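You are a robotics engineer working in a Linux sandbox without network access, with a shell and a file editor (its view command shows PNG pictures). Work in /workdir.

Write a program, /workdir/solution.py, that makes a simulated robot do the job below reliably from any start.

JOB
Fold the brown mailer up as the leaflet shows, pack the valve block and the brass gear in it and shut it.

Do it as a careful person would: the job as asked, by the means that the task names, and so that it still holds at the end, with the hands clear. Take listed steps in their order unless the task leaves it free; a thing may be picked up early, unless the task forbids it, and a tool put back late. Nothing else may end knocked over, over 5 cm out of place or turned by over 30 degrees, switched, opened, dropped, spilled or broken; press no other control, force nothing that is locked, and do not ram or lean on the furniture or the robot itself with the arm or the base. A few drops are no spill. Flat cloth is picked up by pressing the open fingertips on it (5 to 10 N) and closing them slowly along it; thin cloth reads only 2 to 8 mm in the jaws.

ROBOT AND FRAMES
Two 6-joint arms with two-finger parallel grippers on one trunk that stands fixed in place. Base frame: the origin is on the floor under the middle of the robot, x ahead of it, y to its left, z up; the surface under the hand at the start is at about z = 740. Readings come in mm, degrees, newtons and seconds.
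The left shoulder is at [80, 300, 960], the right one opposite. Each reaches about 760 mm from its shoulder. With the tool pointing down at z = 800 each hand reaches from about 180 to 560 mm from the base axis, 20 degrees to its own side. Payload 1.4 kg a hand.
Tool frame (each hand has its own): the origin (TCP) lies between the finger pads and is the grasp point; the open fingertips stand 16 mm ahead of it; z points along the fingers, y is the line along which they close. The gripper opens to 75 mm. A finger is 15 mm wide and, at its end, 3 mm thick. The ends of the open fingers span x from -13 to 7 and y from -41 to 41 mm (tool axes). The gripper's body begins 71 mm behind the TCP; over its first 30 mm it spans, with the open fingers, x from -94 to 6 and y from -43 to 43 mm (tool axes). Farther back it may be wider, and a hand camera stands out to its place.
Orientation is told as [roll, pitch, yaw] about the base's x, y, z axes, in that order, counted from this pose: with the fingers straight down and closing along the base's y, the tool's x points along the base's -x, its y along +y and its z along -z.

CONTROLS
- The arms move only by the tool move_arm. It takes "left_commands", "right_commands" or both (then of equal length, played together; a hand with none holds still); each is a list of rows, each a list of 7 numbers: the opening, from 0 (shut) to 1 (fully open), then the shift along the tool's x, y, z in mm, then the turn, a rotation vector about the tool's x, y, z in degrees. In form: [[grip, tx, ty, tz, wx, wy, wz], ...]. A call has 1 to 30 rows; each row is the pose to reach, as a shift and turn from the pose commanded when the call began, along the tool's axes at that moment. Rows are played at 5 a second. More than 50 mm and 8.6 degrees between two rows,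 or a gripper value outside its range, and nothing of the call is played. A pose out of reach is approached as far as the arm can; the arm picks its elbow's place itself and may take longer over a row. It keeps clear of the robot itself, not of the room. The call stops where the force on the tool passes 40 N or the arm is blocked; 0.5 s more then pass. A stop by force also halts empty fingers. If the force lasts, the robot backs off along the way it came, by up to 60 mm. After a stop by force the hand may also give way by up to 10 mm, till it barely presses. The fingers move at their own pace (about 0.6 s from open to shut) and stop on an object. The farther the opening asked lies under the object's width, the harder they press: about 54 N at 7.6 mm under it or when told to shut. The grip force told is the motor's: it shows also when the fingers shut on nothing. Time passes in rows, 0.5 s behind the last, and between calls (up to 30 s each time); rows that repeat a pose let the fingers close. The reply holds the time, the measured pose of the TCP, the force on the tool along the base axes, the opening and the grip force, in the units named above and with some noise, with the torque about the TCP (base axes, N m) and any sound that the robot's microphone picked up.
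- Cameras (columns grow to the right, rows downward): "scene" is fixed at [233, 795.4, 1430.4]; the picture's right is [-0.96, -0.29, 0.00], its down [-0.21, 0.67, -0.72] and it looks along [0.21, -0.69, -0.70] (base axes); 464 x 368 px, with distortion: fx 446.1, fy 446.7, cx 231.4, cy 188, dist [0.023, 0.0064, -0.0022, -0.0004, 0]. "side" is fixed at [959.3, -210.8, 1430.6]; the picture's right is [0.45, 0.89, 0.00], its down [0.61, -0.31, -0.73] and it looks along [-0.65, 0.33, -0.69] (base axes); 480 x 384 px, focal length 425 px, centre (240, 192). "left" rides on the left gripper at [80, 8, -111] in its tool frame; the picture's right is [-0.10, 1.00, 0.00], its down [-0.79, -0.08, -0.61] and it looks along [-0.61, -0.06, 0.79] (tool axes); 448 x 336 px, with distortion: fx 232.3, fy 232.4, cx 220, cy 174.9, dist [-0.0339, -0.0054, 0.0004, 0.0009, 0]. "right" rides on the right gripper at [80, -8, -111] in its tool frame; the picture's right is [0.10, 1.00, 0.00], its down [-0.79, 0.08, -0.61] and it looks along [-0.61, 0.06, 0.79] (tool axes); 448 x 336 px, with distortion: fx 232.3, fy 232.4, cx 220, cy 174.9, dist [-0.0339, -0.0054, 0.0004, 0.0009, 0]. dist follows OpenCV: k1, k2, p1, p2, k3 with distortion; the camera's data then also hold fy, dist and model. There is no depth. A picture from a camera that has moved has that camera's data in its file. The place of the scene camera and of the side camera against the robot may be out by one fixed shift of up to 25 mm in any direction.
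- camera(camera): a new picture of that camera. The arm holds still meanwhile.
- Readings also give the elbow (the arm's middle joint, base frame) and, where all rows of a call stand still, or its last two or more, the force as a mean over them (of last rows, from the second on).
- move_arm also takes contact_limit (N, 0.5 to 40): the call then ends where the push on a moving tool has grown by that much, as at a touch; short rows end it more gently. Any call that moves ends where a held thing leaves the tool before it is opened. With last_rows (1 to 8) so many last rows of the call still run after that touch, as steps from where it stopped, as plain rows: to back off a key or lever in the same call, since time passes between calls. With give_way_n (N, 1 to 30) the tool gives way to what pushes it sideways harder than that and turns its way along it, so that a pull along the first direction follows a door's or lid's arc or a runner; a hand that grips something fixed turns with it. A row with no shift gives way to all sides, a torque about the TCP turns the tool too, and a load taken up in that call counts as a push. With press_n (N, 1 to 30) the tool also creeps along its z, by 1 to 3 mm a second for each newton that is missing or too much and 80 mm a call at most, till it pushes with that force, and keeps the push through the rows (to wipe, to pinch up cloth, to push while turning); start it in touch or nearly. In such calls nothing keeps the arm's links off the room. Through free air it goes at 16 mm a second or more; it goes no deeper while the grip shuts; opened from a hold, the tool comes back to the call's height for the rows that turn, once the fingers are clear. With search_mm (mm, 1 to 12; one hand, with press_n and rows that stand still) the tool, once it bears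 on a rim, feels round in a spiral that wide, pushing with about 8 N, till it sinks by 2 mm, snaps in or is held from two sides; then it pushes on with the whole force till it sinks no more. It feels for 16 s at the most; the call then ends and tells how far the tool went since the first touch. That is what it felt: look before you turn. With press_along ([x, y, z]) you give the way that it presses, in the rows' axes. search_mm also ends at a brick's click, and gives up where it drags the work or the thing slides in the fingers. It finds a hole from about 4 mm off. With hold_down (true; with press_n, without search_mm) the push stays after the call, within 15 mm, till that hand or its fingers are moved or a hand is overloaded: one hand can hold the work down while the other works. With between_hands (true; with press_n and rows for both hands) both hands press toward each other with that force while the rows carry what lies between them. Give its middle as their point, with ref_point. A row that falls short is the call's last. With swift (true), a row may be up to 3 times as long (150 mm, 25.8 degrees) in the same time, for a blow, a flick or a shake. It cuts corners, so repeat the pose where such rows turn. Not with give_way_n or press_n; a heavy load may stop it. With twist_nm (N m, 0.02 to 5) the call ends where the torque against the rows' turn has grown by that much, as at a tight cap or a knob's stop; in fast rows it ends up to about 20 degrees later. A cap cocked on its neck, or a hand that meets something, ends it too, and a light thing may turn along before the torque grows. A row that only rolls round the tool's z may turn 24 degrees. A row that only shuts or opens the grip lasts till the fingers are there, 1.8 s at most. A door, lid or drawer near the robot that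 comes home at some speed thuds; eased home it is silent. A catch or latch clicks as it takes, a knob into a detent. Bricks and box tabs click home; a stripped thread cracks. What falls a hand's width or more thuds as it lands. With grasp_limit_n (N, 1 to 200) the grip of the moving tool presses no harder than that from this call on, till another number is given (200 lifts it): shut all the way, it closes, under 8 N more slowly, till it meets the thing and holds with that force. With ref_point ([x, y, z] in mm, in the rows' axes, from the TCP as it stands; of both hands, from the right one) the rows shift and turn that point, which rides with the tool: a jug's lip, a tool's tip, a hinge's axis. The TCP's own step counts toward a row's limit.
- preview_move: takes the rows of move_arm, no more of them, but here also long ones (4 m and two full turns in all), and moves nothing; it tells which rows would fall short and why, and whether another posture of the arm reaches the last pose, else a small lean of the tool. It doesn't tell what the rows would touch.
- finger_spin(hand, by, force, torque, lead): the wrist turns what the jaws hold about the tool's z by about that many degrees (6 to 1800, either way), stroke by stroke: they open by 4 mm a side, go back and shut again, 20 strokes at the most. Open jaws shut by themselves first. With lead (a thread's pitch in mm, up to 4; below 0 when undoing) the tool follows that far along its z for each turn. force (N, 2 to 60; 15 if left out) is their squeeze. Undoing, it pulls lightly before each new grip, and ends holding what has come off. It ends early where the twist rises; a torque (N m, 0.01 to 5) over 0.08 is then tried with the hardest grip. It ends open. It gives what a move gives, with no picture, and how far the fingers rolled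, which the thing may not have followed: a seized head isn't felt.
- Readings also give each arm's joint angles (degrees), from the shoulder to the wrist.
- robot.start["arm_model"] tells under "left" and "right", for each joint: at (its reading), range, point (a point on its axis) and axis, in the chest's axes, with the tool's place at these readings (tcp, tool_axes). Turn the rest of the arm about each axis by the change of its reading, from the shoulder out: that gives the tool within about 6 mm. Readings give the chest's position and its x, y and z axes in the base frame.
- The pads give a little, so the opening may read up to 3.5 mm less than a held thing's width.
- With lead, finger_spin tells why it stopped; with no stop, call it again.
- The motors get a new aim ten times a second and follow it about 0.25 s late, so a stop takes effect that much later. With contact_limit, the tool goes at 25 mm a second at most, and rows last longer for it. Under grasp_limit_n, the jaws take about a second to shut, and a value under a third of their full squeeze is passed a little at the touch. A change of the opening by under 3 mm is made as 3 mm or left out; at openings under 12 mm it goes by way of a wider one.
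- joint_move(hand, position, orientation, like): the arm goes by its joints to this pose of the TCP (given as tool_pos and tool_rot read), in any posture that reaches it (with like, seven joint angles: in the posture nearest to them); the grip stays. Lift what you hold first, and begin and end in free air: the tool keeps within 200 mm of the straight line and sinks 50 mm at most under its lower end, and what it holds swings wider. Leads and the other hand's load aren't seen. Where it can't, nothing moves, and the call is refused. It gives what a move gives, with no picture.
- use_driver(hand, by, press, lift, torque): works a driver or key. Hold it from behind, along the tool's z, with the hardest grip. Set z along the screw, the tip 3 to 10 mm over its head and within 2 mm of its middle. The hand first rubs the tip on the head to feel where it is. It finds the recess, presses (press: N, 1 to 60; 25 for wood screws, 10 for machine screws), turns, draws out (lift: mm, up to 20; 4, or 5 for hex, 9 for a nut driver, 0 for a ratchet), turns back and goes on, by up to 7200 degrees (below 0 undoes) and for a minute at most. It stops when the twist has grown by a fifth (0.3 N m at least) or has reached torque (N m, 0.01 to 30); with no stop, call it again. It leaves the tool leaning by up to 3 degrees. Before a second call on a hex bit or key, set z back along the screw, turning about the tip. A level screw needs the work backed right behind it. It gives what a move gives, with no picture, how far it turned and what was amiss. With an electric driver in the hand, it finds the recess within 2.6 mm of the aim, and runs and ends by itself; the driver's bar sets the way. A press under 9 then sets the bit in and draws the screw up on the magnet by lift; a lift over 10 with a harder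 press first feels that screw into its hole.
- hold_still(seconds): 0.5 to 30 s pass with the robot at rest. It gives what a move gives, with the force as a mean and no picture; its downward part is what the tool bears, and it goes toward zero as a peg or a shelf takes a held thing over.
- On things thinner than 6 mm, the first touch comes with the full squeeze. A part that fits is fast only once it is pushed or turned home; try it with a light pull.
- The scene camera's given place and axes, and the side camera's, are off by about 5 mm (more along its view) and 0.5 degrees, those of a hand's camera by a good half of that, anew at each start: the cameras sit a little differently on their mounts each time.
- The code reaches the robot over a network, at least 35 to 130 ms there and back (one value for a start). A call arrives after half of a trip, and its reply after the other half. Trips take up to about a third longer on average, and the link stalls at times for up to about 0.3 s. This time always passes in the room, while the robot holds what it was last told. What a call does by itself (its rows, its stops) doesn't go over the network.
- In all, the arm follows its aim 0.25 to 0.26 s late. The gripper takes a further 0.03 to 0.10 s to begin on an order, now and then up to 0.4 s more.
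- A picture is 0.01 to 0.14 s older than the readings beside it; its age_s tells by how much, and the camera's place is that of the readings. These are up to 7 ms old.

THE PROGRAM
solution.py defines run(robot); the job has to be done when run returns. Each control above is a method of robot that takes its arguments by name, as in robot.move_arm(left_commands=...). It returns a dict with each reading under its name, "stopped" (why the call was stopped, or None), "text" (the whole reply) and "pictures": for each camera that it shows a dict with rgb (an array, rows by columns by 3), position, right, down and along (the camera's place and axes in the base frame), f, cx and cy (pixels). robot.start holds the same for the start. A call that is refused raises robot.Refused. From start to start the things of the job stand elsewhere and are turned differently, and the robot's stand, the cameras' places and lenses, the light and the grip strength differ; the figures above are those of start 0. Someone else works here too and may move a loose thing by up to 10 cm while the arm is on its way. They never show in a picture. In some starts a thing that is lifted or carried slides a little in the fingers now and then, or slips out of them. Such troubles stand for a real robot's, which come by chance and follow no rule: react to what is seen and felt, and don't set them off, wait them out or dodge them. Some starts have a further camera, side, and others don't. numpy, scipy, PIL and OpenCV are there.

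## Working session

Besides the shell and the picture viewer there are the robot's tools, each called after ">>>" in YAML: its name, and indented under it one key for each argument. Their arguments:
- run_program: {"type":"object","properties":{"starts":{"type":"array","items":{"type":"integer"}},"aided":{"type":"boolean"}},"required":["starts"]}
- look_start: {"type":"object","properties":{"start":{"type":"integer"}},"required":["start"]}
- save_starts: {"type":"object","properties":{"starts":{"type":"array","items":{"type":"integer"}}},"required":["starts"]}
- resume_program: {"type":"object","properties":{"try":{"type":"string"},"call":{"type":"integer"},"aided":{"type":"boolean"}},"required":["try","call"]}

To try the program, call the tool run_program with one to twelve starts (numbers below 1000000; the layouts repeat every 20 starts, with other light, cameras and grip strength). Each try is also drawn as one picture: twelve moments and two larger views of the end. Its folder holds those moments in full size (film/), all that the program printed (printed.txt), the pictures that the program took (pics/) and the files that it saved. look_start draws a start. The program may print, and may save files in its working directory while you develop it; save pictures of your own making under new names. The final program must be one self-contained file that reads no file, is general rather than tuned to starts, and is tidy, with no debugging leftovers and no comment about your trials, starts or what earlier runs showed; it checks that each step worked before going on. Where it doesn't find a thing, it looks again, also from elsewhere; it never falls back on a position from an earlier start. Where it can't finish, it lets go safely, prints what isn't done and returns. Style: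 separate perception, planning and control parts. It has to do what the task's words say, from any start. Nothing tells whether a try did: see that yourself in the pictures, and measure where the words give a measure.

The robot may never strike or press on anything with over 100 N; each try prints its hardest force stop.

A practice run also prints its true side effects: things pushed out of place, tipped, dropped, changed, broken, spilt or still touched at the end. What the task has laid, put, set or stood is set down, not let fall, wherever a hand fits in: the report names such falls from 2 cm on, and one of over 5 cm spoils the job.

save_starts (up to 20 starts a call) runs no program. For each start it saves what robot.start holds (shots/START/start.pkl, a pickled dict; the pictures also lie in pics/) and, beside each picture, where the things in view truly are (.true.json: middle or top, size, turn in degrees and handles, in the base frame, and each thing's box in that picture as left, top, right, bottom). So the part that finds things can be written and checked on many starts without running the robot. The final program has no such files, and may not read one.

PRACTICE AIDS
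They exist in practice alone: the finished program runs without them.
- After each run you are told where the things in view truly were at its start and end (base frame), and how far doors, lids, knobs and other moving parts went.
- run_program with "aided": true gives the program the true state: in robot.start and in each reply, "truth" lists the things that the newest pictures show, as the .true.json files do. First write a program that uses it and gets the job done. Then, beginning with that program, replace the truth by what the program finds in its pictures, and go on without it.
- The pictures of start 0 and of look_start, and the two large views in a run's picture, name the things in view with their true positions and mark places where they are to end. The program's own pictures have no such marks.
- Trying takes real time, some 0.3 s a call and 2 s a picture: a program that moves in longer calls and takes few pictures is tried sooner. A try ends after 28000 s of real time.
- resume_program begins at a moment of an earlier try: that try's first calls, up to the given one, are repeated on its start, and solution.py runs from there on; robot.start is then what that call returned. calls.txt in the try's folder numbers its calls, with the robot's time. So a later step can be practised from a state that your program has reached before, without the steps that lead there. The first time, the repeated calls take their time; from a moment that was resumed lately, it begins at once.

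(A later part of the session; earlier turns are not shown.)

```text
truly, at the end (base frame, mm): brown mailer middle [359.0, -4.0, 741.0], turned -87.0 degrees; valve block middle [361.0, 32.0, 751.0], turned 2.0 degrees; brown mailer inside top [363.0, -4.0, 743.0], turned -87.0 degrees; brown mailer right wall top middle [364.0, -99.0, 805.0], turned to 90.3 degrees (shut 90.0, open 0.0); brown mailer left wall top middle [353.0, 91.0, 805.0], turned to 89.3 degrees (shut 90.0, open 0.0); brown mailer right outer wall middle [365.0, -103.0, 773.0], turned to 89.6 degrees (shut 90.0, open 0.0); brown mailer left outer wall middle [353.0, 94.0, 773.0], turned to 89.6 degrees (shut 90.0, open 0.0); brown mailer right inner wall middle [364.0, -95.0, 773.0], turned to 89.1 degrees (shut 90.0, open 0.0); brown mailer right lid wing middle [365.0, -91.0, 779.0], turned to 89.6 degrees (shut 90.0, open 0.0); brown mailer left inner wall middle [354.0, 87.0, 774.0], turned to 90.0 degrees (shut 90.0, open 0.0); brown mailer left lid wing middle [355.0, 83.0, 779.0], turned to 89.1 degrees (shut 90.0, open 0.0); brown mailer right back ear middle [395.0, -97.0, 771.0], turned to 89.5 degrees (shut 90.0, open 0.0); brown mailer left back ear middle [384.0, 93.0, 771.0], turned to 89.5 degrees (shut 90.0, open 0.0); brown mailer lid middle [359.0, -4.0, 802.0], turned to 91.1 degrees (shut 90.0, open 0.0); brown mailer front wall middle [302.0, -8.0, 773.0], turned to 89.2 degrees (shut 90.0, open 0.0); brown mailer tuck flap middle [305.0, -7.0, 772.0], turned to 88.5 degrees (shut 90.0, open 0.0)
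truly, parts that move: brown mailer right outer wall turns from 90 (shut) to 0 (open) degrees: -0 at the start, -0 to 90.4 on the way, 89.6 at the end; brown mailer right wall top turns from 90 (shut) to 0 (open) degrees: 0 at the start, 0 to 97.8 on the way, 90.3 at the end; brown mailer right back ear turns from 90 (shut) to 0 (open) degrees: 0 at the start, -0.9 to 170.9 on the way, 89.5 at the end; brown mailer right inner wall turns from 90 (shut) to 0 (open) degrees: 0 at the start, 0 to 107.1 on the way, 89.1 at the end; brown mailer right front ear turns from 90 (shut) to 0 (open) degrees: -0 at the start, -69.9 to 172 on the way, 89.5 at the end; brown mailer back wall turns from 90 (shut) to 0 (open) degrees: -0 at the start, -0.1 to 91.6 on the way, 91.2 at the end; brown mailer front wall turns from 90 (shut) to 0 (open) degrees: 0 at the start, 0 to 158.8 on the way, 89.2 at the end; brown mailer right lid wing turns from 90 (shut) to 0 (open) degrees: 0 at the start, -0.8 to 171.1 on the way, 89.6 at the end
359.0 -4.0 y3.4 t0 L=91 T=88

start 84: the program ran to its end; ended at 1187 s after 606 calls; force stops 0; side effects: none; picture: runs/126_start84/film.png
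truly, at the start (base frame, mm): brown mailer middle [257.0, 134.0, 741.0], turned -85.0 degrees; valve block middle [409.0, 345.0, 748.0], turned -142.0 degrees; brown mailer inside top [261.0, 134.0, 743.0], turned -85.0 degrees; brass gear middle [310.0, -195.0, 748.0], turned 54.0 degrees; brown mailer right wall top middle [271.0, -30.0, 741.0], turned to 0.0 degrees (shut 90.0, open 0.0); brown mailer right outer wall middle [268.0, 4.0, 741.0], turned to -0.0 degrees (shut 90.0, open 0.0); brown mailer right inner wall middle [274.0, -64.0, 741.0], turned to 0.0 degrees (shut 90.0, open 0.0); brown mailer right back ear middle [354.0, 22.0, 741.0], turned to 0.0 degrees (shut 90.0, open 0.0); brown mailer right front ear middle [181.0, 7.0, 741.0], turned to -0.0 degrees (shut 90.0, open 0.0); brown mailer left inner wall middle [240.0, 332.0, 741.0], turned to 0.0 degrees (shut 90.0, open 0.0); brown mailer left wall top middle [243.0, 298.0, 741.0], turned to 0.0 degrees (shut 90.0, open 0.0); brown mailer left back ear middle [333.0, 261.0, 741.0], turned to 0.0 degrees (shut 90.0, open 0.0); brown mailer left outer wall middle [246.0, 263.0, 741.0], turned to -0.0 degrees (shut 90.0, open 0.0); brown mailer left lid wing middle [422.0, 259.0, 741.0], turned to 0.0 degrees (shut 90.0, open 0.0); brown mailer back wall middle [345.0, 141.0, 741.0], turned to -0.0 degrees (shut 90.0, open 0.0); brown mailer right lid wing middle [441.0, 39.0, 741.0], turned to 0.0 degrees (shut 90.0, open 0.0)
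truly, at the end (base frame, mm): brown mailer middle [384.0, -4.0, 741.0], turned -89.0 degrees; valve block middle [385.0, 35.0, 751.0], turned -179.0 degrees; brown mailer inside top [388.0, -4.0, 743.0], turned -89.0 degrees; brass gear middle [382.0, -37.0, 751.0], turned -26.0 degrees; brown mailer right wall top middle [386.0, -100.0, 804.0], turned to 90.9 degrees (shut 90.0, open 0.0); brown mailer left wall top middle [382.0, 91.0, 805.0], turned to 90.1 degrees (shut 90.0, open 0.0); brown mailer right front ear middle [354.0, -100.0, 772.0], turned to 89.5 degrees (shut 90.0, open 0.0); brown mailer right outer wall middle [386.0, -103.0, 773.0], turned to 89.6 degrees (shut 90.0, open 0.0); brown mailer left front ear middle [350.0, 90.0, 772.0], turned to 89.5 degrees (shut 90.0, open 0.0); brown mailer right lid wing middle [386.0, -92.0, 779.0], turned to 89.3 degrees (shut 90.0, open 0.0); brown mailer right inner wall middle [386.0, -96.0, 773.0], turned to 88.5 degrees (shut 90.0, open 0.0); brown mailer left outer wall middle [382.0, 94.0, 773.0], turned to 89.6 degrees (shut 90.0, open 0.0); brown mailer left inner wall middle [382.0, 87.0, 774.0], turned to 89.3 degrees (shut 90.0, open 0.0); brown mailer left lid wing middle [383.0, 83.0, 779.0], turned to 89.0 degrees (shut 90.0, open 0.0); brown mailer right back ear middle [417.0, -99.0, 771.0], turned to 89.5 degrees (shut 90.0, open 0.0); brown mailer left back ear middle [413.0, 91.0, 771.0], turned to 89.5 degrees (shut 90.0, open 0.0)
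truly, parts that move: brown mailer right wall top turns from 90 (shut) to 0 (open) degrees: 0 at the start, 0 to 96.8 on the way, 90.9 at the end; brown mailer right outer wall turns from 90 (shut) to 0 (open) degrees: -0 at the start, -0.1 to 90.4 on the way, 89.6 at the end; brown mailer right inner wall turns from 90 (shut) to 0 (open) degrees: 0 at the start, 0 to 108 on the way, 88.5 at the end; brown mailer right back ear turns from 90 (shut) to 0 (open) degrees: 0 at the start, -0.8 to 170.7 on the way, 89.5 at the end; brown mailer right front ear turns from 90 (shut) to 0 (open) degrees: -0 at the start, -75.5 to 172 on the way, 89.5 at the end; brown mailer left inner wall turns from 90 (shut) to 0 (open) degrees: 0 at the start, 0 to 107.3 on the way, 89.3 at the end; brown mailer left wall top turns from 90 (shut) to 0 (open) degrees: 0 at the start, 0 to 97.1 on the way, 90.1 at the end; brown mailer left back ear turns from 90 (shut) to 0 (open) degrees: 0 at the start, 0 to 162.9 on the way, 89.5 at the end
setting the brass gear aside: stopped in row 13 (right hand): the held thing left the tool
383.8 -4.4 y1.3 t0 L=91? T=88?

start 85: the program ran to its end; ended at 1130 s after 562 calls; force stops 0; side effects: none; picture: runs/126_start85/film.png
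truly, at the start (base frame, mm): brown mailer middle [380.0, 133.0, 741.0], turned -96.0 degrees; valve block middle [459.0, 413.0, 748.0], turned 98.0 degrees; brown mailer inside top [384.0, 133.0, 743.0], turned -96.0 degrees; brass gear middle [537.0, -122.0, 748.0], turned -171.0 degrees; brown mailer left outer wall middle [395.0, 263.0, 741.0], turned to -0.0 degrees (shut 90.0, open 0.0); brown mailer left front ear middle [307.0, 262.0, 741.0], turned to -0.0 degrees (shut 90.0, open 0.0); brown mailer left wall top middle [399.0, 297.0, 741.0], turned to 0.0 degrees (shut 90.0, open 0.0); brown mailer left inner wall middle [402.0, 331.0, 741.0], turned to 0.0 degrees (shut 90.0, open 0.0); brown mailer left back ear middle [480.0, 243.0, 741.0], turned to 0.0 degrees (shut 90.0, open 0.0); brown mailer front wall middle [293.0, 143.0, 741.0], turned to 0.0 degrees (shut 90.0, open 0.0); brown mailer back wall middle [468.0, 124.0, 741.0], turned to -0.0 degrees (shut 90.0, open 0.0); brown mailer left lid wing middle [566.0, 224.0, 741.0], turned to 0.0 degrees (shut 90.0, open 0.0); brown mailer right front ear middle [281.0, 24.0, 741.0], turned to -0.0 degrees (shut 90.0, open 0.0); brown mailer lid middle [554.0, 114.0, 741.0], turned to -0.0 degrees (shut 90.0, open 0.0); brown mailer right outer wall middle [366.0, 4.0, 741.0], turned to -0.0 degrees (shut 90.0, open 0.0); brown mailer right back ear middle [453.0, 5.0, 741.0], turned to 0.0 degrees (shut 90.0, open 0.0)
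truly, at the end (base frame, mm): brown mailer middle [369.0, -1.0, 741.0], turned -86.0 degrees; valve block middle [365.0, 34.0, 751.0], turned -176.0 degrees; brown mailer left wall top middle [362.0, 94.0, 805.0], turned to 89.5 degrees (shut 90.0, open 0.0); brown mailer right wall top middle [375.0, -96.0, 804.0], turned to 91.0 degrees (shut 90.0, open 0.0); brown mailer left outer wall middle [362.0, 98.0, 773.0], turned to 89.6 degrees (shut 90.0, open 0.0); brown mailer right outer wall middle [376.0, -99.0, 773.0], turned to 89.6 degrees (shut 90.0, open 0.0); brown mailer left front ear middle [330.0, 92.0, 772.0], turned to 89.5 degrees (shut 90.0, open 0.0); brown mailer left inner wall middle [362.0, 90.0, 774.0], turned to 89.9 degrees (shut 90.0, open 0.0); brown mailer left lid wing middle [364.0, 86.0, 779.0], turned to 89.1 degrees (shut 90.0, open 0.0); brown mailer right lid wing middle [376.0, -88.0, 779.0], turned to 89.0 degrees (shut 90.0, open 0.0); brown mailer right inner wall middle [375.0, -92.0, 773.0], turned to 88.3 degrees (shut 90.0, open 0.0); brown mailer left back ear middle [393.0, 96.0, 771.0], turned to 89.5 degrees (shut 90.0, open 0.0); brown mailer right back ear middle [406.0, -93.0, 771.0], turned to 89.5 degrees (shut 90.0, open 0.0); brown mailer lid middle [369.0, -1.0, 802.0], turned to 91.1 degrees (shut 90.0, open 0.0); brown mailer front wall middle [312.0, -5.0, 773.0], turned to 89.2 degrees (shut 90.0, open 0.0); brown mailer tuck flap middle [315.0, -5.0, 772.0], turned to 88.5 degrees (shut 90.0, open 0.0)
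truly, parts that move: brown mailer left outer wall turns from 90 (shut) to 0 (open) degrees: -0 at the start, -4.2 to 90.4 on the way, 89.6 at the end; brown mailer left front ear turns from 90 (shut) to 0 (open) degrees: -0 at the start, -65.8 to 172 on the way, 89.5 at the end; brown mailer left wall top turns from 90 (shut) to 0 (open) degrees: 0 at the start, 0 to 91.2 on the way, 89.5 at the end; brown mailer left inner wall turns from 90 (shut) to 0 (open) degrees: 0 at the start, 0 to 107 on the way, 89.9 at the end; brown mailer left back ear turns from 90 (shut) to 0 (open) degrees: 0 at the start, 0 to 159.3 on the way, 89.5 at the end; brown mailer front wall turns from 90 (shut) to 0 (open) degrees: 0 at the start, 0 to 157.7 on the way, 89.2 at the end; brown mailer back wall turns from 90 (shut) to 0 (open) degrees: -0 at the start, -0 to 91.4 on the way, 91.2 at the end; brown mailer left lid wing turns from 90 (shut) to 0 (open) degrees: 0 at the start, 0 to 172 on the way, 89.1 at the end
368.8 -1.0 y4.1 t0 L=91 T=88

start 88: the program ran to its end; ended at 1237 s after 637 calls; force stops 0; side effects: none; picture: runs/126_start88/film.png
truly, at the start (base frame, mm): brown mailer middle [285.0, 58.0, 741.0], turned -87.0 degrees; valve block middle [407.0, 328.0, 748.0], turned -51.0 degrees; brown mailer inside top [289.0, 58.0, 743.0], turned -87.0 degrees; brass gear middle [493.0, -237.0, 748.0], turned -172.0 degrees; brown mailer left back ear middle [365.0, 183.0, 741.0], turned to 0.0 degrees (shut 90.0, open 0.0); brown mailer left wall top middle [276.0, 222.0, 741.0], turned to 0.0 degrees (shut 90.0, open 0.0); brown mailer left outer wall middle [278.0, 188.0, 741.0], turned to -0.0 degrees (shut 90.0, open 0.0);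 brown mailer left inner wall middle [274.0, 257.0, 741.0], turned to 0.0 degrees (shut 90.0, open 0.0); brown mailer left lid wing middle [453.0, 178.0, 741.0], turned to 0.0 degrees (shut 90.0, open 0.0); brown mailer left front ear middle [192.0, 173.0, 741.0], turned to -0.0 degrees (shut 90.0, open 0.0); brown mailer back wall middle [373.0, 63.0, 741.0], turned to -0.0 degrees (shut 90.0, open 0.0); brown mailer lid middle [459.0, 68.0, 741.0], turned to -0.0 degrees (shut 90.0, open 0.0); brown mailer front wall middle [198.0, 53.0, 741.0], turned to 0.0 degrees (shut 90.0, open 0.0); brown mailer tuck flap middle [542.0, 73.0, 741.0], turned to -0.0 degrees (shut 90.0, open 0.0); brown mailer right back ear middle [379.0, -57.0, 741.0], turned to 0.0 degrees (shut 90.0, open 0.0); brown mailer right lid wing middle [466.0, -42.0, 741.0], turned to 0.0 degrees (shut 90.0, open 0.0)
truly, at the end (base frame, mm): brown mailer middle [364.0, 6.0, 741.0], turned -88.0 degrees; valve block middle [363.0, 44.0, 751.0], turned 2.0 degrees; brown mailer inside top [368.0, 6.0, 743.0], turned -88.0 degrees; brass gear middle [365.0, -27.0, 751.0], turned 161.0 degrees; brown mailer left wall top middle [361.0, 101.0, 804.0], turned to 90.8 degrees (shut 90.0, open 0.0); brown mailer right wall top middle [368.0, -89.0, 804.0], turned to 90.8 degrees (shut 90.0, open 0.0); brown mailer left front ear middle [329.0, 100.0, 772.0], turned to 89.5 degrees (shut 90.0, open 0.0); brown mailer left outer wall middle [361.0, 105.0, 773.0], turned to 89.6 degrees (shut 90.0, open 0.0); brown mailer left lid wing middle [362.0, 94.0, 779.0], turned to 89.4 degrees (shut 90.0, open 0.0); brown mailer left inner wall middle [361.0, 98.0, 773.0], turned to 88.6 degrees (shut 90.0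, open 0.0); brown mailer right front ear middle [336.0, -90.0, 772.0], turned to 89.5 degrees (shut 90.0, open 0.0); brown mailer right outer wall middle [368.0, -92.0, 773.0], turned to 89.6 degrees (shut 90.0, open 0.0); brown mailer left back ear middle [392.0, 102.0, 771.0], turned to 89.5 degrees (shut 90.0, open 0.0); brown mailer right inner wall middle [367.0, -85.0, 773.0], turned to 88.6 degrees (shut 90.0, open 0.0); brown mailer right lid wing middle [368.0, -81.0, 779.0], turned to 89.6 degrees (shut 90.0, open 0.0); brown mailer right back ear middle [398.0, -88.0, 771.0], turned to 89.5 degrees (shut 90.0, open 0.0)
truly, parts that move: brown mailer left back ear turns from 90 (shut) to 0 (open) degrees: 0 at the start, 0 to 159.8 on the way, 89.5 at the end; brown mailer left wall top turns from 90 (shut) to 0 (open) degrees: 0 at the start, 0 to 97.8 on the way, 90.8 at the end; brown mailer left outer wall turns from 90 (shut) to 0 (open) degrees: -0 at the start, -0 to 90.4 on the way, 89.6 at the end; brown mailer left inner wall turns from 90 (shut) to 0 (open) degrees: 0 at the start, 0 to 106.9 on the way, 88.6 at the end; brown mailer left lid wing turns from 90 (shut) to 0 (open) degrees: 0 at the start, 0 to 172 on the way, 89.4 at the end; brown mailer left front ear turns from 90 (shut) to 0 (open) degrees: -0 at the start, -66.1 to 172 on the way, 89.5 at the end; brown mailer back wall turns from 90 (shut) to 0 (open) degrees: -0 at the start, -0 to 91.5 on the way, 91.2 at the end; brown mailer lid turns from 90 (shut) to 0 (open) degrees: -0 at the start, -1.5 to 91.2 on the way, 91.1 at the end
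raising the front wall: left hand out of reach, approached as far as the arm can: row 8 (r
raising the front wall: left hand out of reach, approached as far as the arm can: row 8 (r
364.4 6.2 y2.0 t0 L=91? T=88?

start 89: the program ran to its end; ended at 1173 s after 598 calls; force stops 0; side effects: none; picture: runs/126_start89/film.png
truly, at the start (base frame, mm): brown mailer middle [295.0, -116.0, 741.0], turned -63.0 degrees; valve block middle [427.0, 144.0, 748.0], turned 48.0 degrees; brown mailer inside top [298.0, -114.0, 743.0], turned -63.0 degrees; brass gear middle [444.0, -345.0, 748.0], turned 71.0 degrees; brown mailer left back ear middle [318.0, 30.0, 741.0], turned to 0.0 degrees (shut 90.0, open 0.0); brown mailer left outer wall middle [236.0, 1.0, 741.0], turned to -0.0 degrees (shut 90.0, open 0.0); brown mailer left wall top middle [221.0, 32.0, 741.0], turned to 0.0 degrees (shut 90.0, open 0.0); brown mailer left inner wall middle [205.0, 62.0, 741.0], turned to 0.0 degrees (shut 90.0, open 0.0); brown mailer left lid wing middle [401.0, 61.0, 741.0], turned to 0.0 degrees (shut 90.0, open 0.0); brown mailer left front ear middle [163.0, -47.0, 741.0], turned to -0.0 degrees (shut 90.0, open 0.0); brown mailer back wall middle [373.0, -76.0, 741.0], turned to -0.0 degrees (shut 90.0, open 0.0); brown mailer lid middle [451.0, -37.0, 741.0], turned to -0.0 degrees (shut 90.0, open 0.0); brown mailer front wall middle [216.0, -155.0, 741.0], turned to 0.0 degrees (shut 90.0, open 0.0); brown mailer tuck flap middle [524.0, 0.0, 741.0], turned to -0.0 degrees (shut 90.0, open 0.0); brown mailer right back ear middle [426.0, -184.0, 741.0], turned to 0.0 degrees (shut 90.0, open 0.0); brown mailer right outer wall middle [353.0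, -232.0, 741.0], turned to -0.0 degrees (shut 90.0, open 0.0)
truly, at the end (base frame, mm): brown mailer middle [378.0, 4.0, 741.0], turned -89.0 degrees; valve block middle [377.0, 42.0, 751.0], turned 0.0 degrees; brown mailer inside top [382.0, 4.0, 743.0], turned -89.0 degrees; brown mailer left wall top middle [377.0, 99.0, 805.0], turned to 89.1 degrees (shut 90.0, open 0.0); brown mailer right wall top middle [379.0, -91.0, 804.0], turned to 91.1 degrees (shut 90.0, open 0.0); brown mailer left front ear middle [345.0, 99.0, 772.0], turned to 89.5 degrees (shut 90.0, open 0.0); brown mailer left outer wall middle [377.0, 103.0, 773.0], turned to 89.6 degrees (shut 90.0, open 0.0); brown mailer right front ear middle [347.0, -91.0, 772.0], turned to 89.5 degrees (shut 90.0, open 0.0); brown mailer left inner wall middle [377.0, 96.0, 774.0], turned to 90.3 degrees (shut 90.0, open 0.0); brown mailer left lid wing middle [378.0, 91.0, 779.0], turned to 90.8 degrees (shut 90.0, open 0.0); brown mailer right outer wall middle [379.0, -94.0, 773.0], turned to 89.6 degrees (shut 90.0, open 0.0); brown mailer right inner wall middle [379.0, -87.0, 773.0], turned to 88.2 degrees (shut 90.0, open 0.0); brown mailer right lid wing middle [380.0, -83.0, 779.0], turned to 89.6 degrees (shut 90.0, open 0.0); brown mailer left back ear middle [408.0, 100.0, 771.0], turned to 89.5 degrees (shut 90.0, open 0.0); brown mailer right back ear middle [410.0, -91.0, 771.0], turned to 89.5 degrees (shut 90.0, open 0.0); brown mailer lid middle [378.0, 4.0, 802.0], turned to 91.1 degrees (shut 90.0, open 0.0)
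truly, parts that move: brown mailer left back ear turns from 90 (shut) to 0 (open) degrees: 0 at the start, 0 to 160.1 on the way, 89.5 at the end; brown mailer left outer wall turns from 90 (shut) to 0 (open) degrees: -0 at the start, -4.7 to 90.4 on the way, 89.6 at the end; brown mailer left wall top turns from 90 (shut) to 0 (open) degrees: 0 at the start, 0 to 97.8 on the way, 89.1 at the end; brown mailer left inner wall turns from 90 (shut) to 0 (open) degrees: 0 at the start, 0 to 110.8 on the way, 90.3 at the end; brown mailer left lid wing turns from 90 (shut) to 0 (open) degrees: 0 at the start, -1.5 to 168.1 on the way, 90.8 at the end; brown mailer left front ear turns from 90 (shut) to 0 (open) degrees: -0 at the start, -72.5 to 172 on the way, 89.5 at the end; brown mailer back wall turns from 90 (shut) to 0 (open) degrees: -0 at the start, -0 to 91.4 on the way, 91.2 at the end; brown mailer lid turns from 90 (shut) to 0 (open) degrees: -0 at the start, -1.5 to 91.2 on the way, 91.1 at the end
378.2 4.4 y0.6 t0 L=91 T=88?

start 90: the program ran to its end; ended at 1217 s after 630 calls; force stops 0; side effects: none; picture: runs/126_start90/film.png
truly, at the start (base frame, mm): brown mailer middle [377.0, -39.0, 741.0], turned -95.0 degrees; valve block middle [492.0, 306.0, 748.0], turned -61.0 degrees; brown mailer inside top [381.0, -40.0, 743.0], turned -95.0 degrees; brass gear middle [624.0, -239.0, 748.0], turned 40.0 degrees; brown mailer left front ear middle [301.0, 88.0, 741.0], turned to -0.0 degrees (shut 90.0, open 0.0); brown mailer left outer wall middle [388.0, 90.0, 741.0], turned to -0.0 degrees (shut 90.0, open 0.0); brown mailer left wall top middle [392.0, 125.0, 741.0], turned to 0.0 degrees (shut 90.0, open 0.0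); brown mailer left inner wall middle [395.0, 159.0, 741.0], turned to 0.0 degrees (shut 90.0, open 0.0); brown mailer front wall middle [289.0, -31.0, 741.0], turned to 0.0 degrees (shut 90.0, open 0.0); brown mailer left back ear middle [474.0, 72.0, 741.0], turned to 0.0 degrees (shut 90.0, open 0.0); brown mailer back wall middle [464.0, -47.0, 741.0], turned to -0.0 degrees (shut 90.0, open 0.0); brown mailer left lid wing middle [561.0, 54.0, 741.0], turned to 0.0 degrees (shut 90.0, open 0.0); brown mailer right front ear middle [279.0, -151.0, 741.0], turned to -0.0 degrees (shut 90.0, open 0.0); brown mailer right outer wall middle [365.0, -169.0, 741.0], turned to -0.0 degrees (shut 90.0, open 0.0); brown mailer lid middle [550.0, -55.0, 741.0], turned to -0.0 degrees (shut 90.0, open 0.0); brown mailer right inner wall middle [358.0, -238.0, 741.0], turned to 0.0 degrees (shut 90.0, open 0.0)
truly, at the end (base frame, mm): brown mailer middle [352.0, -7.0, 741.0], turned -90.0 degrees; valve block middle [354.0, 27.0, 751.0], turned 0.0 degrees; brown mailer inside top [356.0, -7.0, 743.0], turned -90.0 degrees; brown mailer right wall top middle [353.0, -103.0, 804.0], turned to 91.5 degrees (shut 90.0, open 0.0); brown mailer left wall top middle [352.0, 88.0, 805.0], turned to 89.3 degrees (shut 90.0, open 0.0); brown mailer right outer wall middle [353.0, -106.0, 773.0], turned to 89.6 degrees (shut 90.0, open 0.0); brown mailer right lid wing middle [353.0, -94.0, 779.0], turned to 89.6 degrees (shut 90.0, open 0.0); brown mailer right inner wall middle [353.0, -99.0, 773.0], turned to 87.9 degrees (shut 90.0, open 0.0); brown mailer left outer wall middle [352.0, 91.0, 773.0], turned to 89.6 degrees (shut 90.0, open 0.0); brown mailer left front ear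 middle [320.0, 88.0, 772.0], turned to 89.5 degrees (shut 90.0, open 0.0); brown mailer right back ear middle [383.0, -102.0, 771.0], turned to 89.5 degrees (shut 90.0, open 0.0); brown mailer left inner wall middle [352.0, 84.0, 774.0], turned to 90.0 degrees (shut 90.0, open 0.0); brown mailer left lid wing middle [353.0, 80.0, 779.0], turned to 89.1 degrees (shut 90.0, open 0.0); brown mailer left back ear middle [383.0, 88.0, 771.0], turned to 89.5 degrees (shut 90.0, open 0.0); brown mailer lid middle [353.0, -7.0, 802.0], turned to 91.1 degrees (shut 90.0, open 0.0); brown mailer front wall middle [295.0, -7.0, 773.0], turned to 89.2 degrees (shut 90.0, open 0.0)
truly, parts that move: brown mailer left front ear turns from 90 (shut) to 0 (open) degrees: -0 at the start, -71.2 to 172 on the way, 89.5 at the end; brown mailer left outer wall turns from 90 (shut) to 0 (open) degrees: -0 at the start, -5.7 to 90.4 on the way, 89.6 at the end; brown mailer left wall top turns from 90 (shut) to 0 (open) degrees: 0 at the start, 0 to 98.1 on the way, 89.3 at the end; brown mailer left inner wall turns from 90 (shut) to 0 (open) degrees: 0 at the start, 0 to 107.2 on the way, 90 at the end; brown mailer front wall turns from 90 (shut) to 0 (open) degrees: 0 at the start, 0 to 159.3 on the way, 89.2 at the end; brown mailer left back ear turns from 90 (shut) to 0 (open) degrees: 0 at the start, 0 to 159.7 on the way, 89.5 at the end; brown mailer back wall turns from 90 (shut) to 0 (open) degrees: -0 at the start, -0 to 91.2 on the way, 91.2 at the end; brown mailer left lid wing turns from 90 (shut) to 0 (open) degrees: 0 at the start, 0 to 172 on the way, 89.1 at the end
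packing the brass gear: stopped in row 1 (right hand): the held thing left the tool; the c
packing the valve block: stopped in row 7 (left hand): the held thing left the tool; the c
352.4 -7.2 y0.2 t0 L=91 T=88?

start 92: the program ran to its end; ended at 1211 s after 599 calls; force stops 0; side effects: none; picture: runs/126_start92/film.png
truly, at the start (base frame, mm): brown mailer middle [424.0, 66.0, 741.0], turned -86.0 degrees; valve block middle [588.0, 263.0, 748.0], turned 150.0 degrees; brown mailer inside top [428.0, 67.0, 743.0], turned -86.0 degrees; brass gear middle [579.0, -185.0, 748.0], turned -55.0 degrees; brown mailer left inner wall middle [411.0, 265.0, 741.0], turned to 0.0 degrees (shut 90.0, open 0.0); brown mailer right inner wall middle [438.0, -132.0, 741.0], turned to 0.0 degrees (shut 90.0, open 0.0); brown mailer left wall top middle [414.0, 231.0, 741.0], turned to 0.0 degrees (shut 90.0, open 0.0); brown mailer right wall top middle [435.0, -98.0, 741.0], turned to 0.0 degrees (shut 90.0, open 0.0); brown mailer left front ear middle [330.0, 180.0, 741.0], turned to -0.0 degrees (shut 90.0, open 0.0); brown mailer left outer wall middle [416.0, 196.0, 741.0], turned to -0.0 degrees (shut 90.0, open 0.0); brown mailer right front ear middle [346.0, -59.0, 741.0], turned to -0.0 degrees (shut 90.0, open 0.0)
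truly, at the end (base frame, mm): brown mailer middle [375.0, 3.0, 741.0], turned -88.0 degrees; valve block middle [372.0, 38.0, 751.0], turned -178.0 degrees; brown mailer inside top [379.0, 3.0, 743.0], turned -88.0 degrees; brass gear middle [375.0, -31.0, 751.0], turned -81.0 degrees; brown mailer left wall top middle [372.0, 98.0, 805.0], turned to 89.4 degrees (shut 90.0, open 0.0); brown mailer right wall top middle [379.0, -92.0, 804.0], turned to 90.6 degrees (shut 90.0, open 0.0); brown mailer left front ear middle [340.0, 97.0, 772.0], turned to 89.5 degrees (shut 90.0, open 0.0); brown mailer left outer wall middle [372.0, 101.0, 773.0], turned to 89.6 degrees (shut 90.0, open 0.0); brown mailer right front ear middle [347.0, -94.0, 772.0], turned to 89.5 degrees (shut 90.0, open 0.0); brown mailer left inner wall middle [372.0, 94.0, 774.0], turned to 90.0 degrees (shut 90.0, open 0.0); brown mailer right outer wall middle [379.0, -96.0, 773.0], turned to 89.6 degrees (shut 90.0, open 0.0); brown mailer left lid wing middle [373.0, 89.0, 779.0], turned to 90.9 degrees (shut 90.0, open 0.0); brown mailer right inner wall middle [379.0, -89.0, 773.0], turned to 88.7 degrees (shut 90.0, open 0.0); brown mailer right lid wing middle [380.0, -84.0, 779.0], turned to 90.2 degrees (shut 90.0, open 0.0); brown mailer left back ear middle [403.0, 99.0, 771.0], turned to 89.5 degrees (shut 90.0, open 0.0); brown mailer right back ear middle [410.0, -91.0, 771.0], turned to 89.5 degrees (shut 90.0, open 0.0)
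truly, parts that move: brown mailer left inner wall turns from 90 (shut) to 0 (open) degrees: 0 at the start, 0 to 107.2 on the way, 90 at the end; brown mailer right inner wall turns from 90 (shut) to 0 (open) degrees: 0 at the start, -0.4 to 107.7 on the way, 88.7 at the end; brown mailer left wall top turns from 90 (shut) to 0 (open) degrees: 0 at the start, 0 to 97.8 on the way, 89.4 at the end; brown mailer right wall top turns from 90 (shut) to 0 (open) degrees: 0 at the start, -0.4 to 95.8 on the way, 90.6 at the end; brown mailer left front ear turns from 90 (shut) to 0 (open) degrees: -0 at the start, -70.7 to 172 on the way, 89.5 at the end; brown mailer left outer wall turns from 90 (shut) to 0 (open) degrees: -0 at the start, -5.5 to 90.4 on the way, 89.6 at the end; brown mailer right front ear turns from 90 (shut) to 0 (open) degrees: -0 at the start, -70.7 to 172 on the way, 89.5 at the end; brown mailer left back ear turns from 90 (shut) to 0 (open) degrees: 0 at the start, 0 to 158.5 on the way, 89.5 at the end
375.4 2.8 y2.0 t0 L=91? T=88?

start 95: the program ran to its end; ended at 1214 s after 605 calls; force stops 0; side effects: none; picture: runs/126_start95/film.png
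truly, at the start (base frame, mm): brown mailer middle [385.0, 164.0, 741.0], turned -119.0 degrees; valve block middle [617.0, 371.0, 748.0], turned -82.0 degrees; brown mailer inside top [389.0, 162.0, 743.0], turned -119.0 degrees; brass gear middle [583.0, -223.0, 748.0], turned -127.0 degrees; brown mailer left front ear middle [367.0, 311.0, 741.0], turned to -0.0 degrees (shut 90.0, open 0.0); brown mailer left inner wall middle [481.0, 339.0, 741.0], turned to 0.0 degrees (shut 90.0, open 0.0); brown mailer front wall middle [308.0, 207.0, 741.0], turned to 0.0 degrees (shut 90.0, open 0.0); brown mailer left wall top middle [465.0, 309.0, 741.0], turned to 0.0 degrees (shut 90.0, open 0.0); brown mailer left outer wall middle [448.0, 278.0, 741.0], turned to -0.0 degrees (shut 90.0, open 0.0); brown mailer right inner wall middle [289.0, -10.0, 741.0], turned to 0.0 degrees (shut 90.0, open 0.0)
truly, at the end (base frame, mm): brown mailer middle [371.0, 0.0, 741.0], turned -89.0 degrees; valve block middle [370.0, 37.0, 751.0], turned 1.0 degrees; brown mailer inside top [375.0, 0.0, 743.0], turned -89.0 degrees; brass gear middle [371.0, -33.0, 751.0], turned -155.0 degrees; brown mailer left wall top middle [370.0, 95.0, 805.0], turned to 89.9 degrees (shut 90.0, open 0.0); brown mailer right wall top middle [373.0, -95.0, 804.0], turned to 90.9 degrees (shut 90.0, open 0.0); brown mailer left front ear middle [338.0, 95.0, 772.0], turned to 89.5 degrees (shut 90.0, open 0.0); brown mailer right front ear middle [341.0, -95.0, 772.0], turned to 89.5 degrees (shut 90.0, open 0.0); brown mailer left outer wall middle [370.0, 99.0, 773.0], turned to 89.6 degrees (shut 90.0, open 0.0); brown mailer right outer wall middle [373.0, -98.0, 773.0], turned to 89.6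 degrees (shut 90.0, open 0.0); brown mailer left lid wing middle [371.0, 88.0, 779.0], turned to 89.1 degrees (shut 90.0, open 0.0); brown mailer left inner wall middle [370.0, 92.0, 774.0], turned to 89.4 degrees (shut 90.0, open 0.0); brown mailer right inner wall middle [373.0, -91.0, 773.0], turned to 88.4 degrees (shut 90.0, open 0.0); brown mailer right lid wing middle [373.0, -87.0, 779.0], turned to 90.2 degrees (shut 90.0, open 0.0); brown mailer left back ear middle [401.0, 96.0, 771.0], turned to 89.5 degrees (shut 90.0, open 0.0); brown mailer right back ear middle [403.0, -94.0, 771.0], turned to 89.5 degrees (shut 90.0, open 0.0)
truly, parts that move: brown mailer left front ear turns from 90 (shut) to 0 (open) degrees: -0 at the start, -69.3 to 172 on the way, 89.5 at the end; brown mailer left inner wall turns from 90 (shut) to 0 (open) degrees: 0 at the start, 0 to 107.3 on the way, 89.4 at the end; brown mailer front wall turns from 90 (shut) to 0 (open) degrees: 0 at the start, 0 to 158.6 on the way, 89.2 at the end; brown mailer left wall top turns from 90 (shut) to 0 (open) degrees: 0 at the start, 0 to 98.3 on the way, 89.9 at the end; brown mailer left outer wall turns from 90 (shut) to 0 (open) degrees: -0 at the start, -0 to 90.4 on the way, 89.6 at the end; brown mailer right inner wall turns from 90 (shut) to 0 (open) degrees: 0 at the start, 0 to 107.6 on the way, 88.4 at the end; brown mailer right front ear turns from 90 (shut) to 0 (open) degrees: -0 at the start, -69.3 to 172 on the way, 89.5 at the end; brown mailer left back ear turns from 90 (shut) to 0 (open) degrees: 0 at the start, 0 to 157.7 on the way, 89.5 at the end
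371.4 0.0 y0.9 t0 L=91? T=88?

start 97: the program ran to its end; ended at 1082 s after 542 calls; force stops 0; side effects: none; picture: runs/126_start97/film.png
truly, at the start (base frame, mm): brown mailer middle [379.0, 4.0, 741.0], turned -98.0 degrees; valve block middle [484.0, 325.0, 748.0], turned -75.0 degrees; brown mailer inside top [383.0, 3.0, 743.0], turned -98.0 degrees; brass gear middle [558.0, -288.0, 748.0], turned 89.0 degrees; brown mailer left inner wall middle [406.0, 201.0, 741.0], turned to 0.0 degrees (shut 90.0, open 0.0); brown mailer right inner wall middle [351.0, -194.0, 741.0], turned to 0.0 degrees (shut 90.0, open 0.0); brown mailer left wall top middle [402.0, 167.0, 741.0], turned to 0.0 degrees (shut 90.0, open 0.0); brown mailer left front ear middle [310.0, 135.0, 741.0], turned to -0.0 degrees (shut 90.0, open 0.0); brown mailer right wall top middle [356.0, -160.0, 741.0], turned to 0.0 degrees (shut 90.0, open 0.0); brown mailer left outer wall middle [397.0, 132.0, 741.0], turned to -0.0 degrees (shut 90.0, open 0.0)
truly, at the end (base frame, mm): brown mailer middle [373.0, 1.0, 741.0], turned -88.0 degrees; valve block middle [371.0, 39.0, 751.0], turned 2.0 degrees; brown mailer inside top [377.0, 1.0, 743.0], turned -88.0 degrees; brass gear middle [374.0, -32.0, 751.0], turned 63.0 degrees; brown mailer left wall top middle [369.0, 96.0, 805.0], turned to 90.4 degrees (shut 90.0, open 0.0); brown mailer right wall top middle [377.0, -94.0, 804.0], turned to 91.2 degrees (shut 90.0, open 0.0); brown mailer left front ear middle [337.0, 95.0, 772.0], turned to 89.5 degrees (shut 90.0, open 0.0); brown mailer left outer wall middle [369.0, 99.0, 773.0], turned to 89.6 degrees (shut 90.0, open 0.0); brown mailer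 right front ear middle [345.0, -95.0, 772.0], turned to 89.5 degrees (shut 90.0, open 0.0); brown mailer right outer wall middle [377.0, -97.0, 773.0], turned to 89.6 degrees (shut 90.0, open 0.0); brown mailer left inner wall middle [369.0, 92.0, 773.0], turned to 88.9 degrees (shut 90.0, open 0.0); brown mailer left lid wing middle [370.0, 88.0, 779.0], turned to 89.4 degrees (shut 90.0, open 0.0); brown mailer right inner wall middle [376.0, -90.0, 773.0], turned to 88.1 degrees (shut 90.0, open 0.0); brown mailer right lid wing middle [377.0, -86.0, 779.0], turned to 90.6 degrees (shut 90.0, open 0.0); brown mailer left back ear middle [400.0, 97.0, 771.0], turned to 89.5 degrees (shut 90.0, open 0.0); brown mailer lid middle [373.0, 1.0, 802.0], turned to 91.1 degrees (shut 90.0, open 0.0)
truly, parts that move: brown mailer left inner wall turns from 90 (shut) to 0 (open) degrees: 0 at the start, 0 to 102.8 on the way, 88.9 at the end; brown mailer right inner wall turns from 90 (shut) to 0 (open) degrees: 0 at the start, 0 to 102.3 on the way, 88.1 at the end; brown mailer left wall top turns from 90 (shut) to 0 (open) degrees: 0 at the start, 0 to 95.3 on the way, 90.4 at the end; brown mailer left front ear turns from 90 (shut) to 0 (open) degrees: -0 at the start, -69.8 to 172 on the way, 89.5 at the end; brown mailer right wall top turns from 90 (shut) to 0 (open) degrees: 0 at the start, 0 to 96.5 on the way, 91.2 at the end; brown mailer left outer wall turns from 90 (shut) to 0 (open) degrees: -0 at the start, -4.1 to 90.4 on the way, 89.6 at the end; brown mailer right outer wall turns from 90 (shut) to 0 (open) degrees: -0 at the start, -0 to 90.4 on the way, 89.6 at the end; brown mailer right front ear turns from 90 (shut) to 0 (open) degrees: -0 at the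 start, -69.8 to 172 on the way, 89.5 at the end
372.8 1.0 y2.3 t0 L=91 T=88?

start 98: the program ran to its end; ended at 1075 s after 535 calls; force stops 0; side effects: none; picture: runs/126_start98/film.png
truly, at the start (base frame, mm): brown mailer middle [430.0, 82.0, 741.0], turned -82.0 degrees; valve block middle [481.0, 479.0, 748.0], turned -95.0 degrees; brown mailer inside top [434.0, 83.0, 743.0], turned -82.0 degrees; brass gear middle [488.0, -265.0, 748.0], turned -96.0 degrees; brown mailer right front ear middle [360.0, -48.0, 741.0], turned to -0.0 degrees (shut 90.0, open 0.0); brown mailer right wall top middle [452.0, -81.0, 741.0], turned to 0.0 degrees (shut 90.0, open 0.0); brown mailer right outer wall middle [448.0, -47.0, 741.0], turned to -0.0 degrees (shut 90.0, open 0.0); brown mailer right inner wall middle [457.0, -115.0, 741.0], turned to 0.0 degrees (shut 90.0, open 0.0); brown mailer front wall middle [343.0, 70.0, 741.0], turned to 0.0 degrees (shut 90.0, open 0.0); brown mailer right back ear middle [532.0, -25.0, 741.0], turned to 0.0 degrees (shut 90.0, open 0.0); brown mailer back wall middle [517.0, 94.0, 741.0], turned to -0.0 degrees (shut 90.0, open 0.0); brown mailer left front ear middle [328.0, 189.0, 741.0], turned to -0.0 degrees (shut 90.0, open 0.0); brown mailer right lid wing middle [618.0, -4.0, 741.0], turned to 0.0 degrees (shut 90.0, open 0.0); brown mailer left outer wall middle [413.0, 211.0, 741.0], turned to -0.0 degrees (shut 90.0, open 0.0); brown mailer left inner wall middle [403.0, 280.0, 741.0], turned to 0.0 degrees (shut 90.0, open 0.0); brown mailer lid middle [603.0, 106.0, 741.0], turned to -0.0 degrees (shut 90.0, open 0.0)
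truly, at the end (base frame, mm): brown mailer middle [361.0, 0.0, 741.0], turned -88.0 degrees; valve block middle [358.0, 38.0, 751.0], turned -178.0 degrees; brown mailer inside top [365.0, 0.0, 743.0], turned -88.0 degrees; brass gear middle [358.0, -34.0, 751.0], turned -124.0 degrees; brown mailer left wall top middle [358.0, 95.0, 805.0], turned to 89.2 degrees (shut 90.0, open 0.0); brown mailer right wall top middle [364.0, -95.0, 804.0], turned to 91.1 degrees (shut 90.0, open 0.0); brown mailer left outer wall middle [358.0, 99.0, 773.0], turned to 89.6 degrees (shut 90.0, open 0.0); brown mailer left front ear middle [326.0, 94.0, 772.0], turned to 89.5 degrees (shut 90.0, open 0.0); brown mailer right outer wall middle [364.0, -98.0, 773.0], turned to 89.6 degrees (shut 90.0, open 0.0); brown mailer left lid wing middle [359.0, 88.0, 779.0], turned to 89.1 degrees (shut 90.0, open 0.0); brown mailer left inner wall middle [358.0, 92.0, 774.0], turned to 90.1 degrees (shut 90.0, open 0.0); brown mailer right inner wall middle [364.0, -91.0, 773.0], turned to 88.3 degrees (shut 90.0, open 0.0); brown mailer right lid wing middle [365.0, -87.0, 779.0], turned to 90.4 degrees (shut 90.0, open 0.0); brown mailer left back ear middle [389.0, 96.0, 771.0], turned to 89.5 degrees (shut 90.0, open 0.0); brown mailer right back ear middle [395.0, -94.0, 771.0], turned to 89.5 degrees (shut 90.0, open 0.0); brown mailer lid middle [361.0, 0.0, 802.0], turned to 91.1 degrees (shut 90.0, open 0.0)
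truly, parts that move: brown mailer right front ear turns from 90 (shut) to 0 (open) degrees: -0 at the start, -63.4 to 172 on the way, 89.5 at the end; brown mailer right wall top turns from 90 (shut) to 0 (open) degrees: 0 at the start, -0.2 to 96.4 on the way, 91.1 at the end; brown mailer right outer wall turns from 90 (shut) to 0 (open) degrees: -0 at the start, -0.1 to 90.4 on the way, 89.6 at the end; brown mailer right inner wall turns from 90 (shut) to 0 (open) degrees: 0 at the start, 0 to 107.7 on the way, 88.3 at the end; brown mailer front wall turns from 90 (shut) to 0 (open) degrees: 0 at the start, 0 to 157 on the way, 89.2 at the end; brown mailer right back ear turns from 90 (shut) to 0 (open) degrees: 0 at the start, -1 to 168.8 on the way, 89.5 at the end; brown mailer back wall turns from 90 (shut) to 0 (open) degrees: -0 at the start, -0 to 91.4 on the way, 91.2 at the end; brown mailer left front ear turns from 90 (shut) to 0 (open) degrees: -0 at the start, -63.4 to 172 on the way, 89.5 at the end
361.0 0.0 y1.8 t0 L=91 T=88?
```

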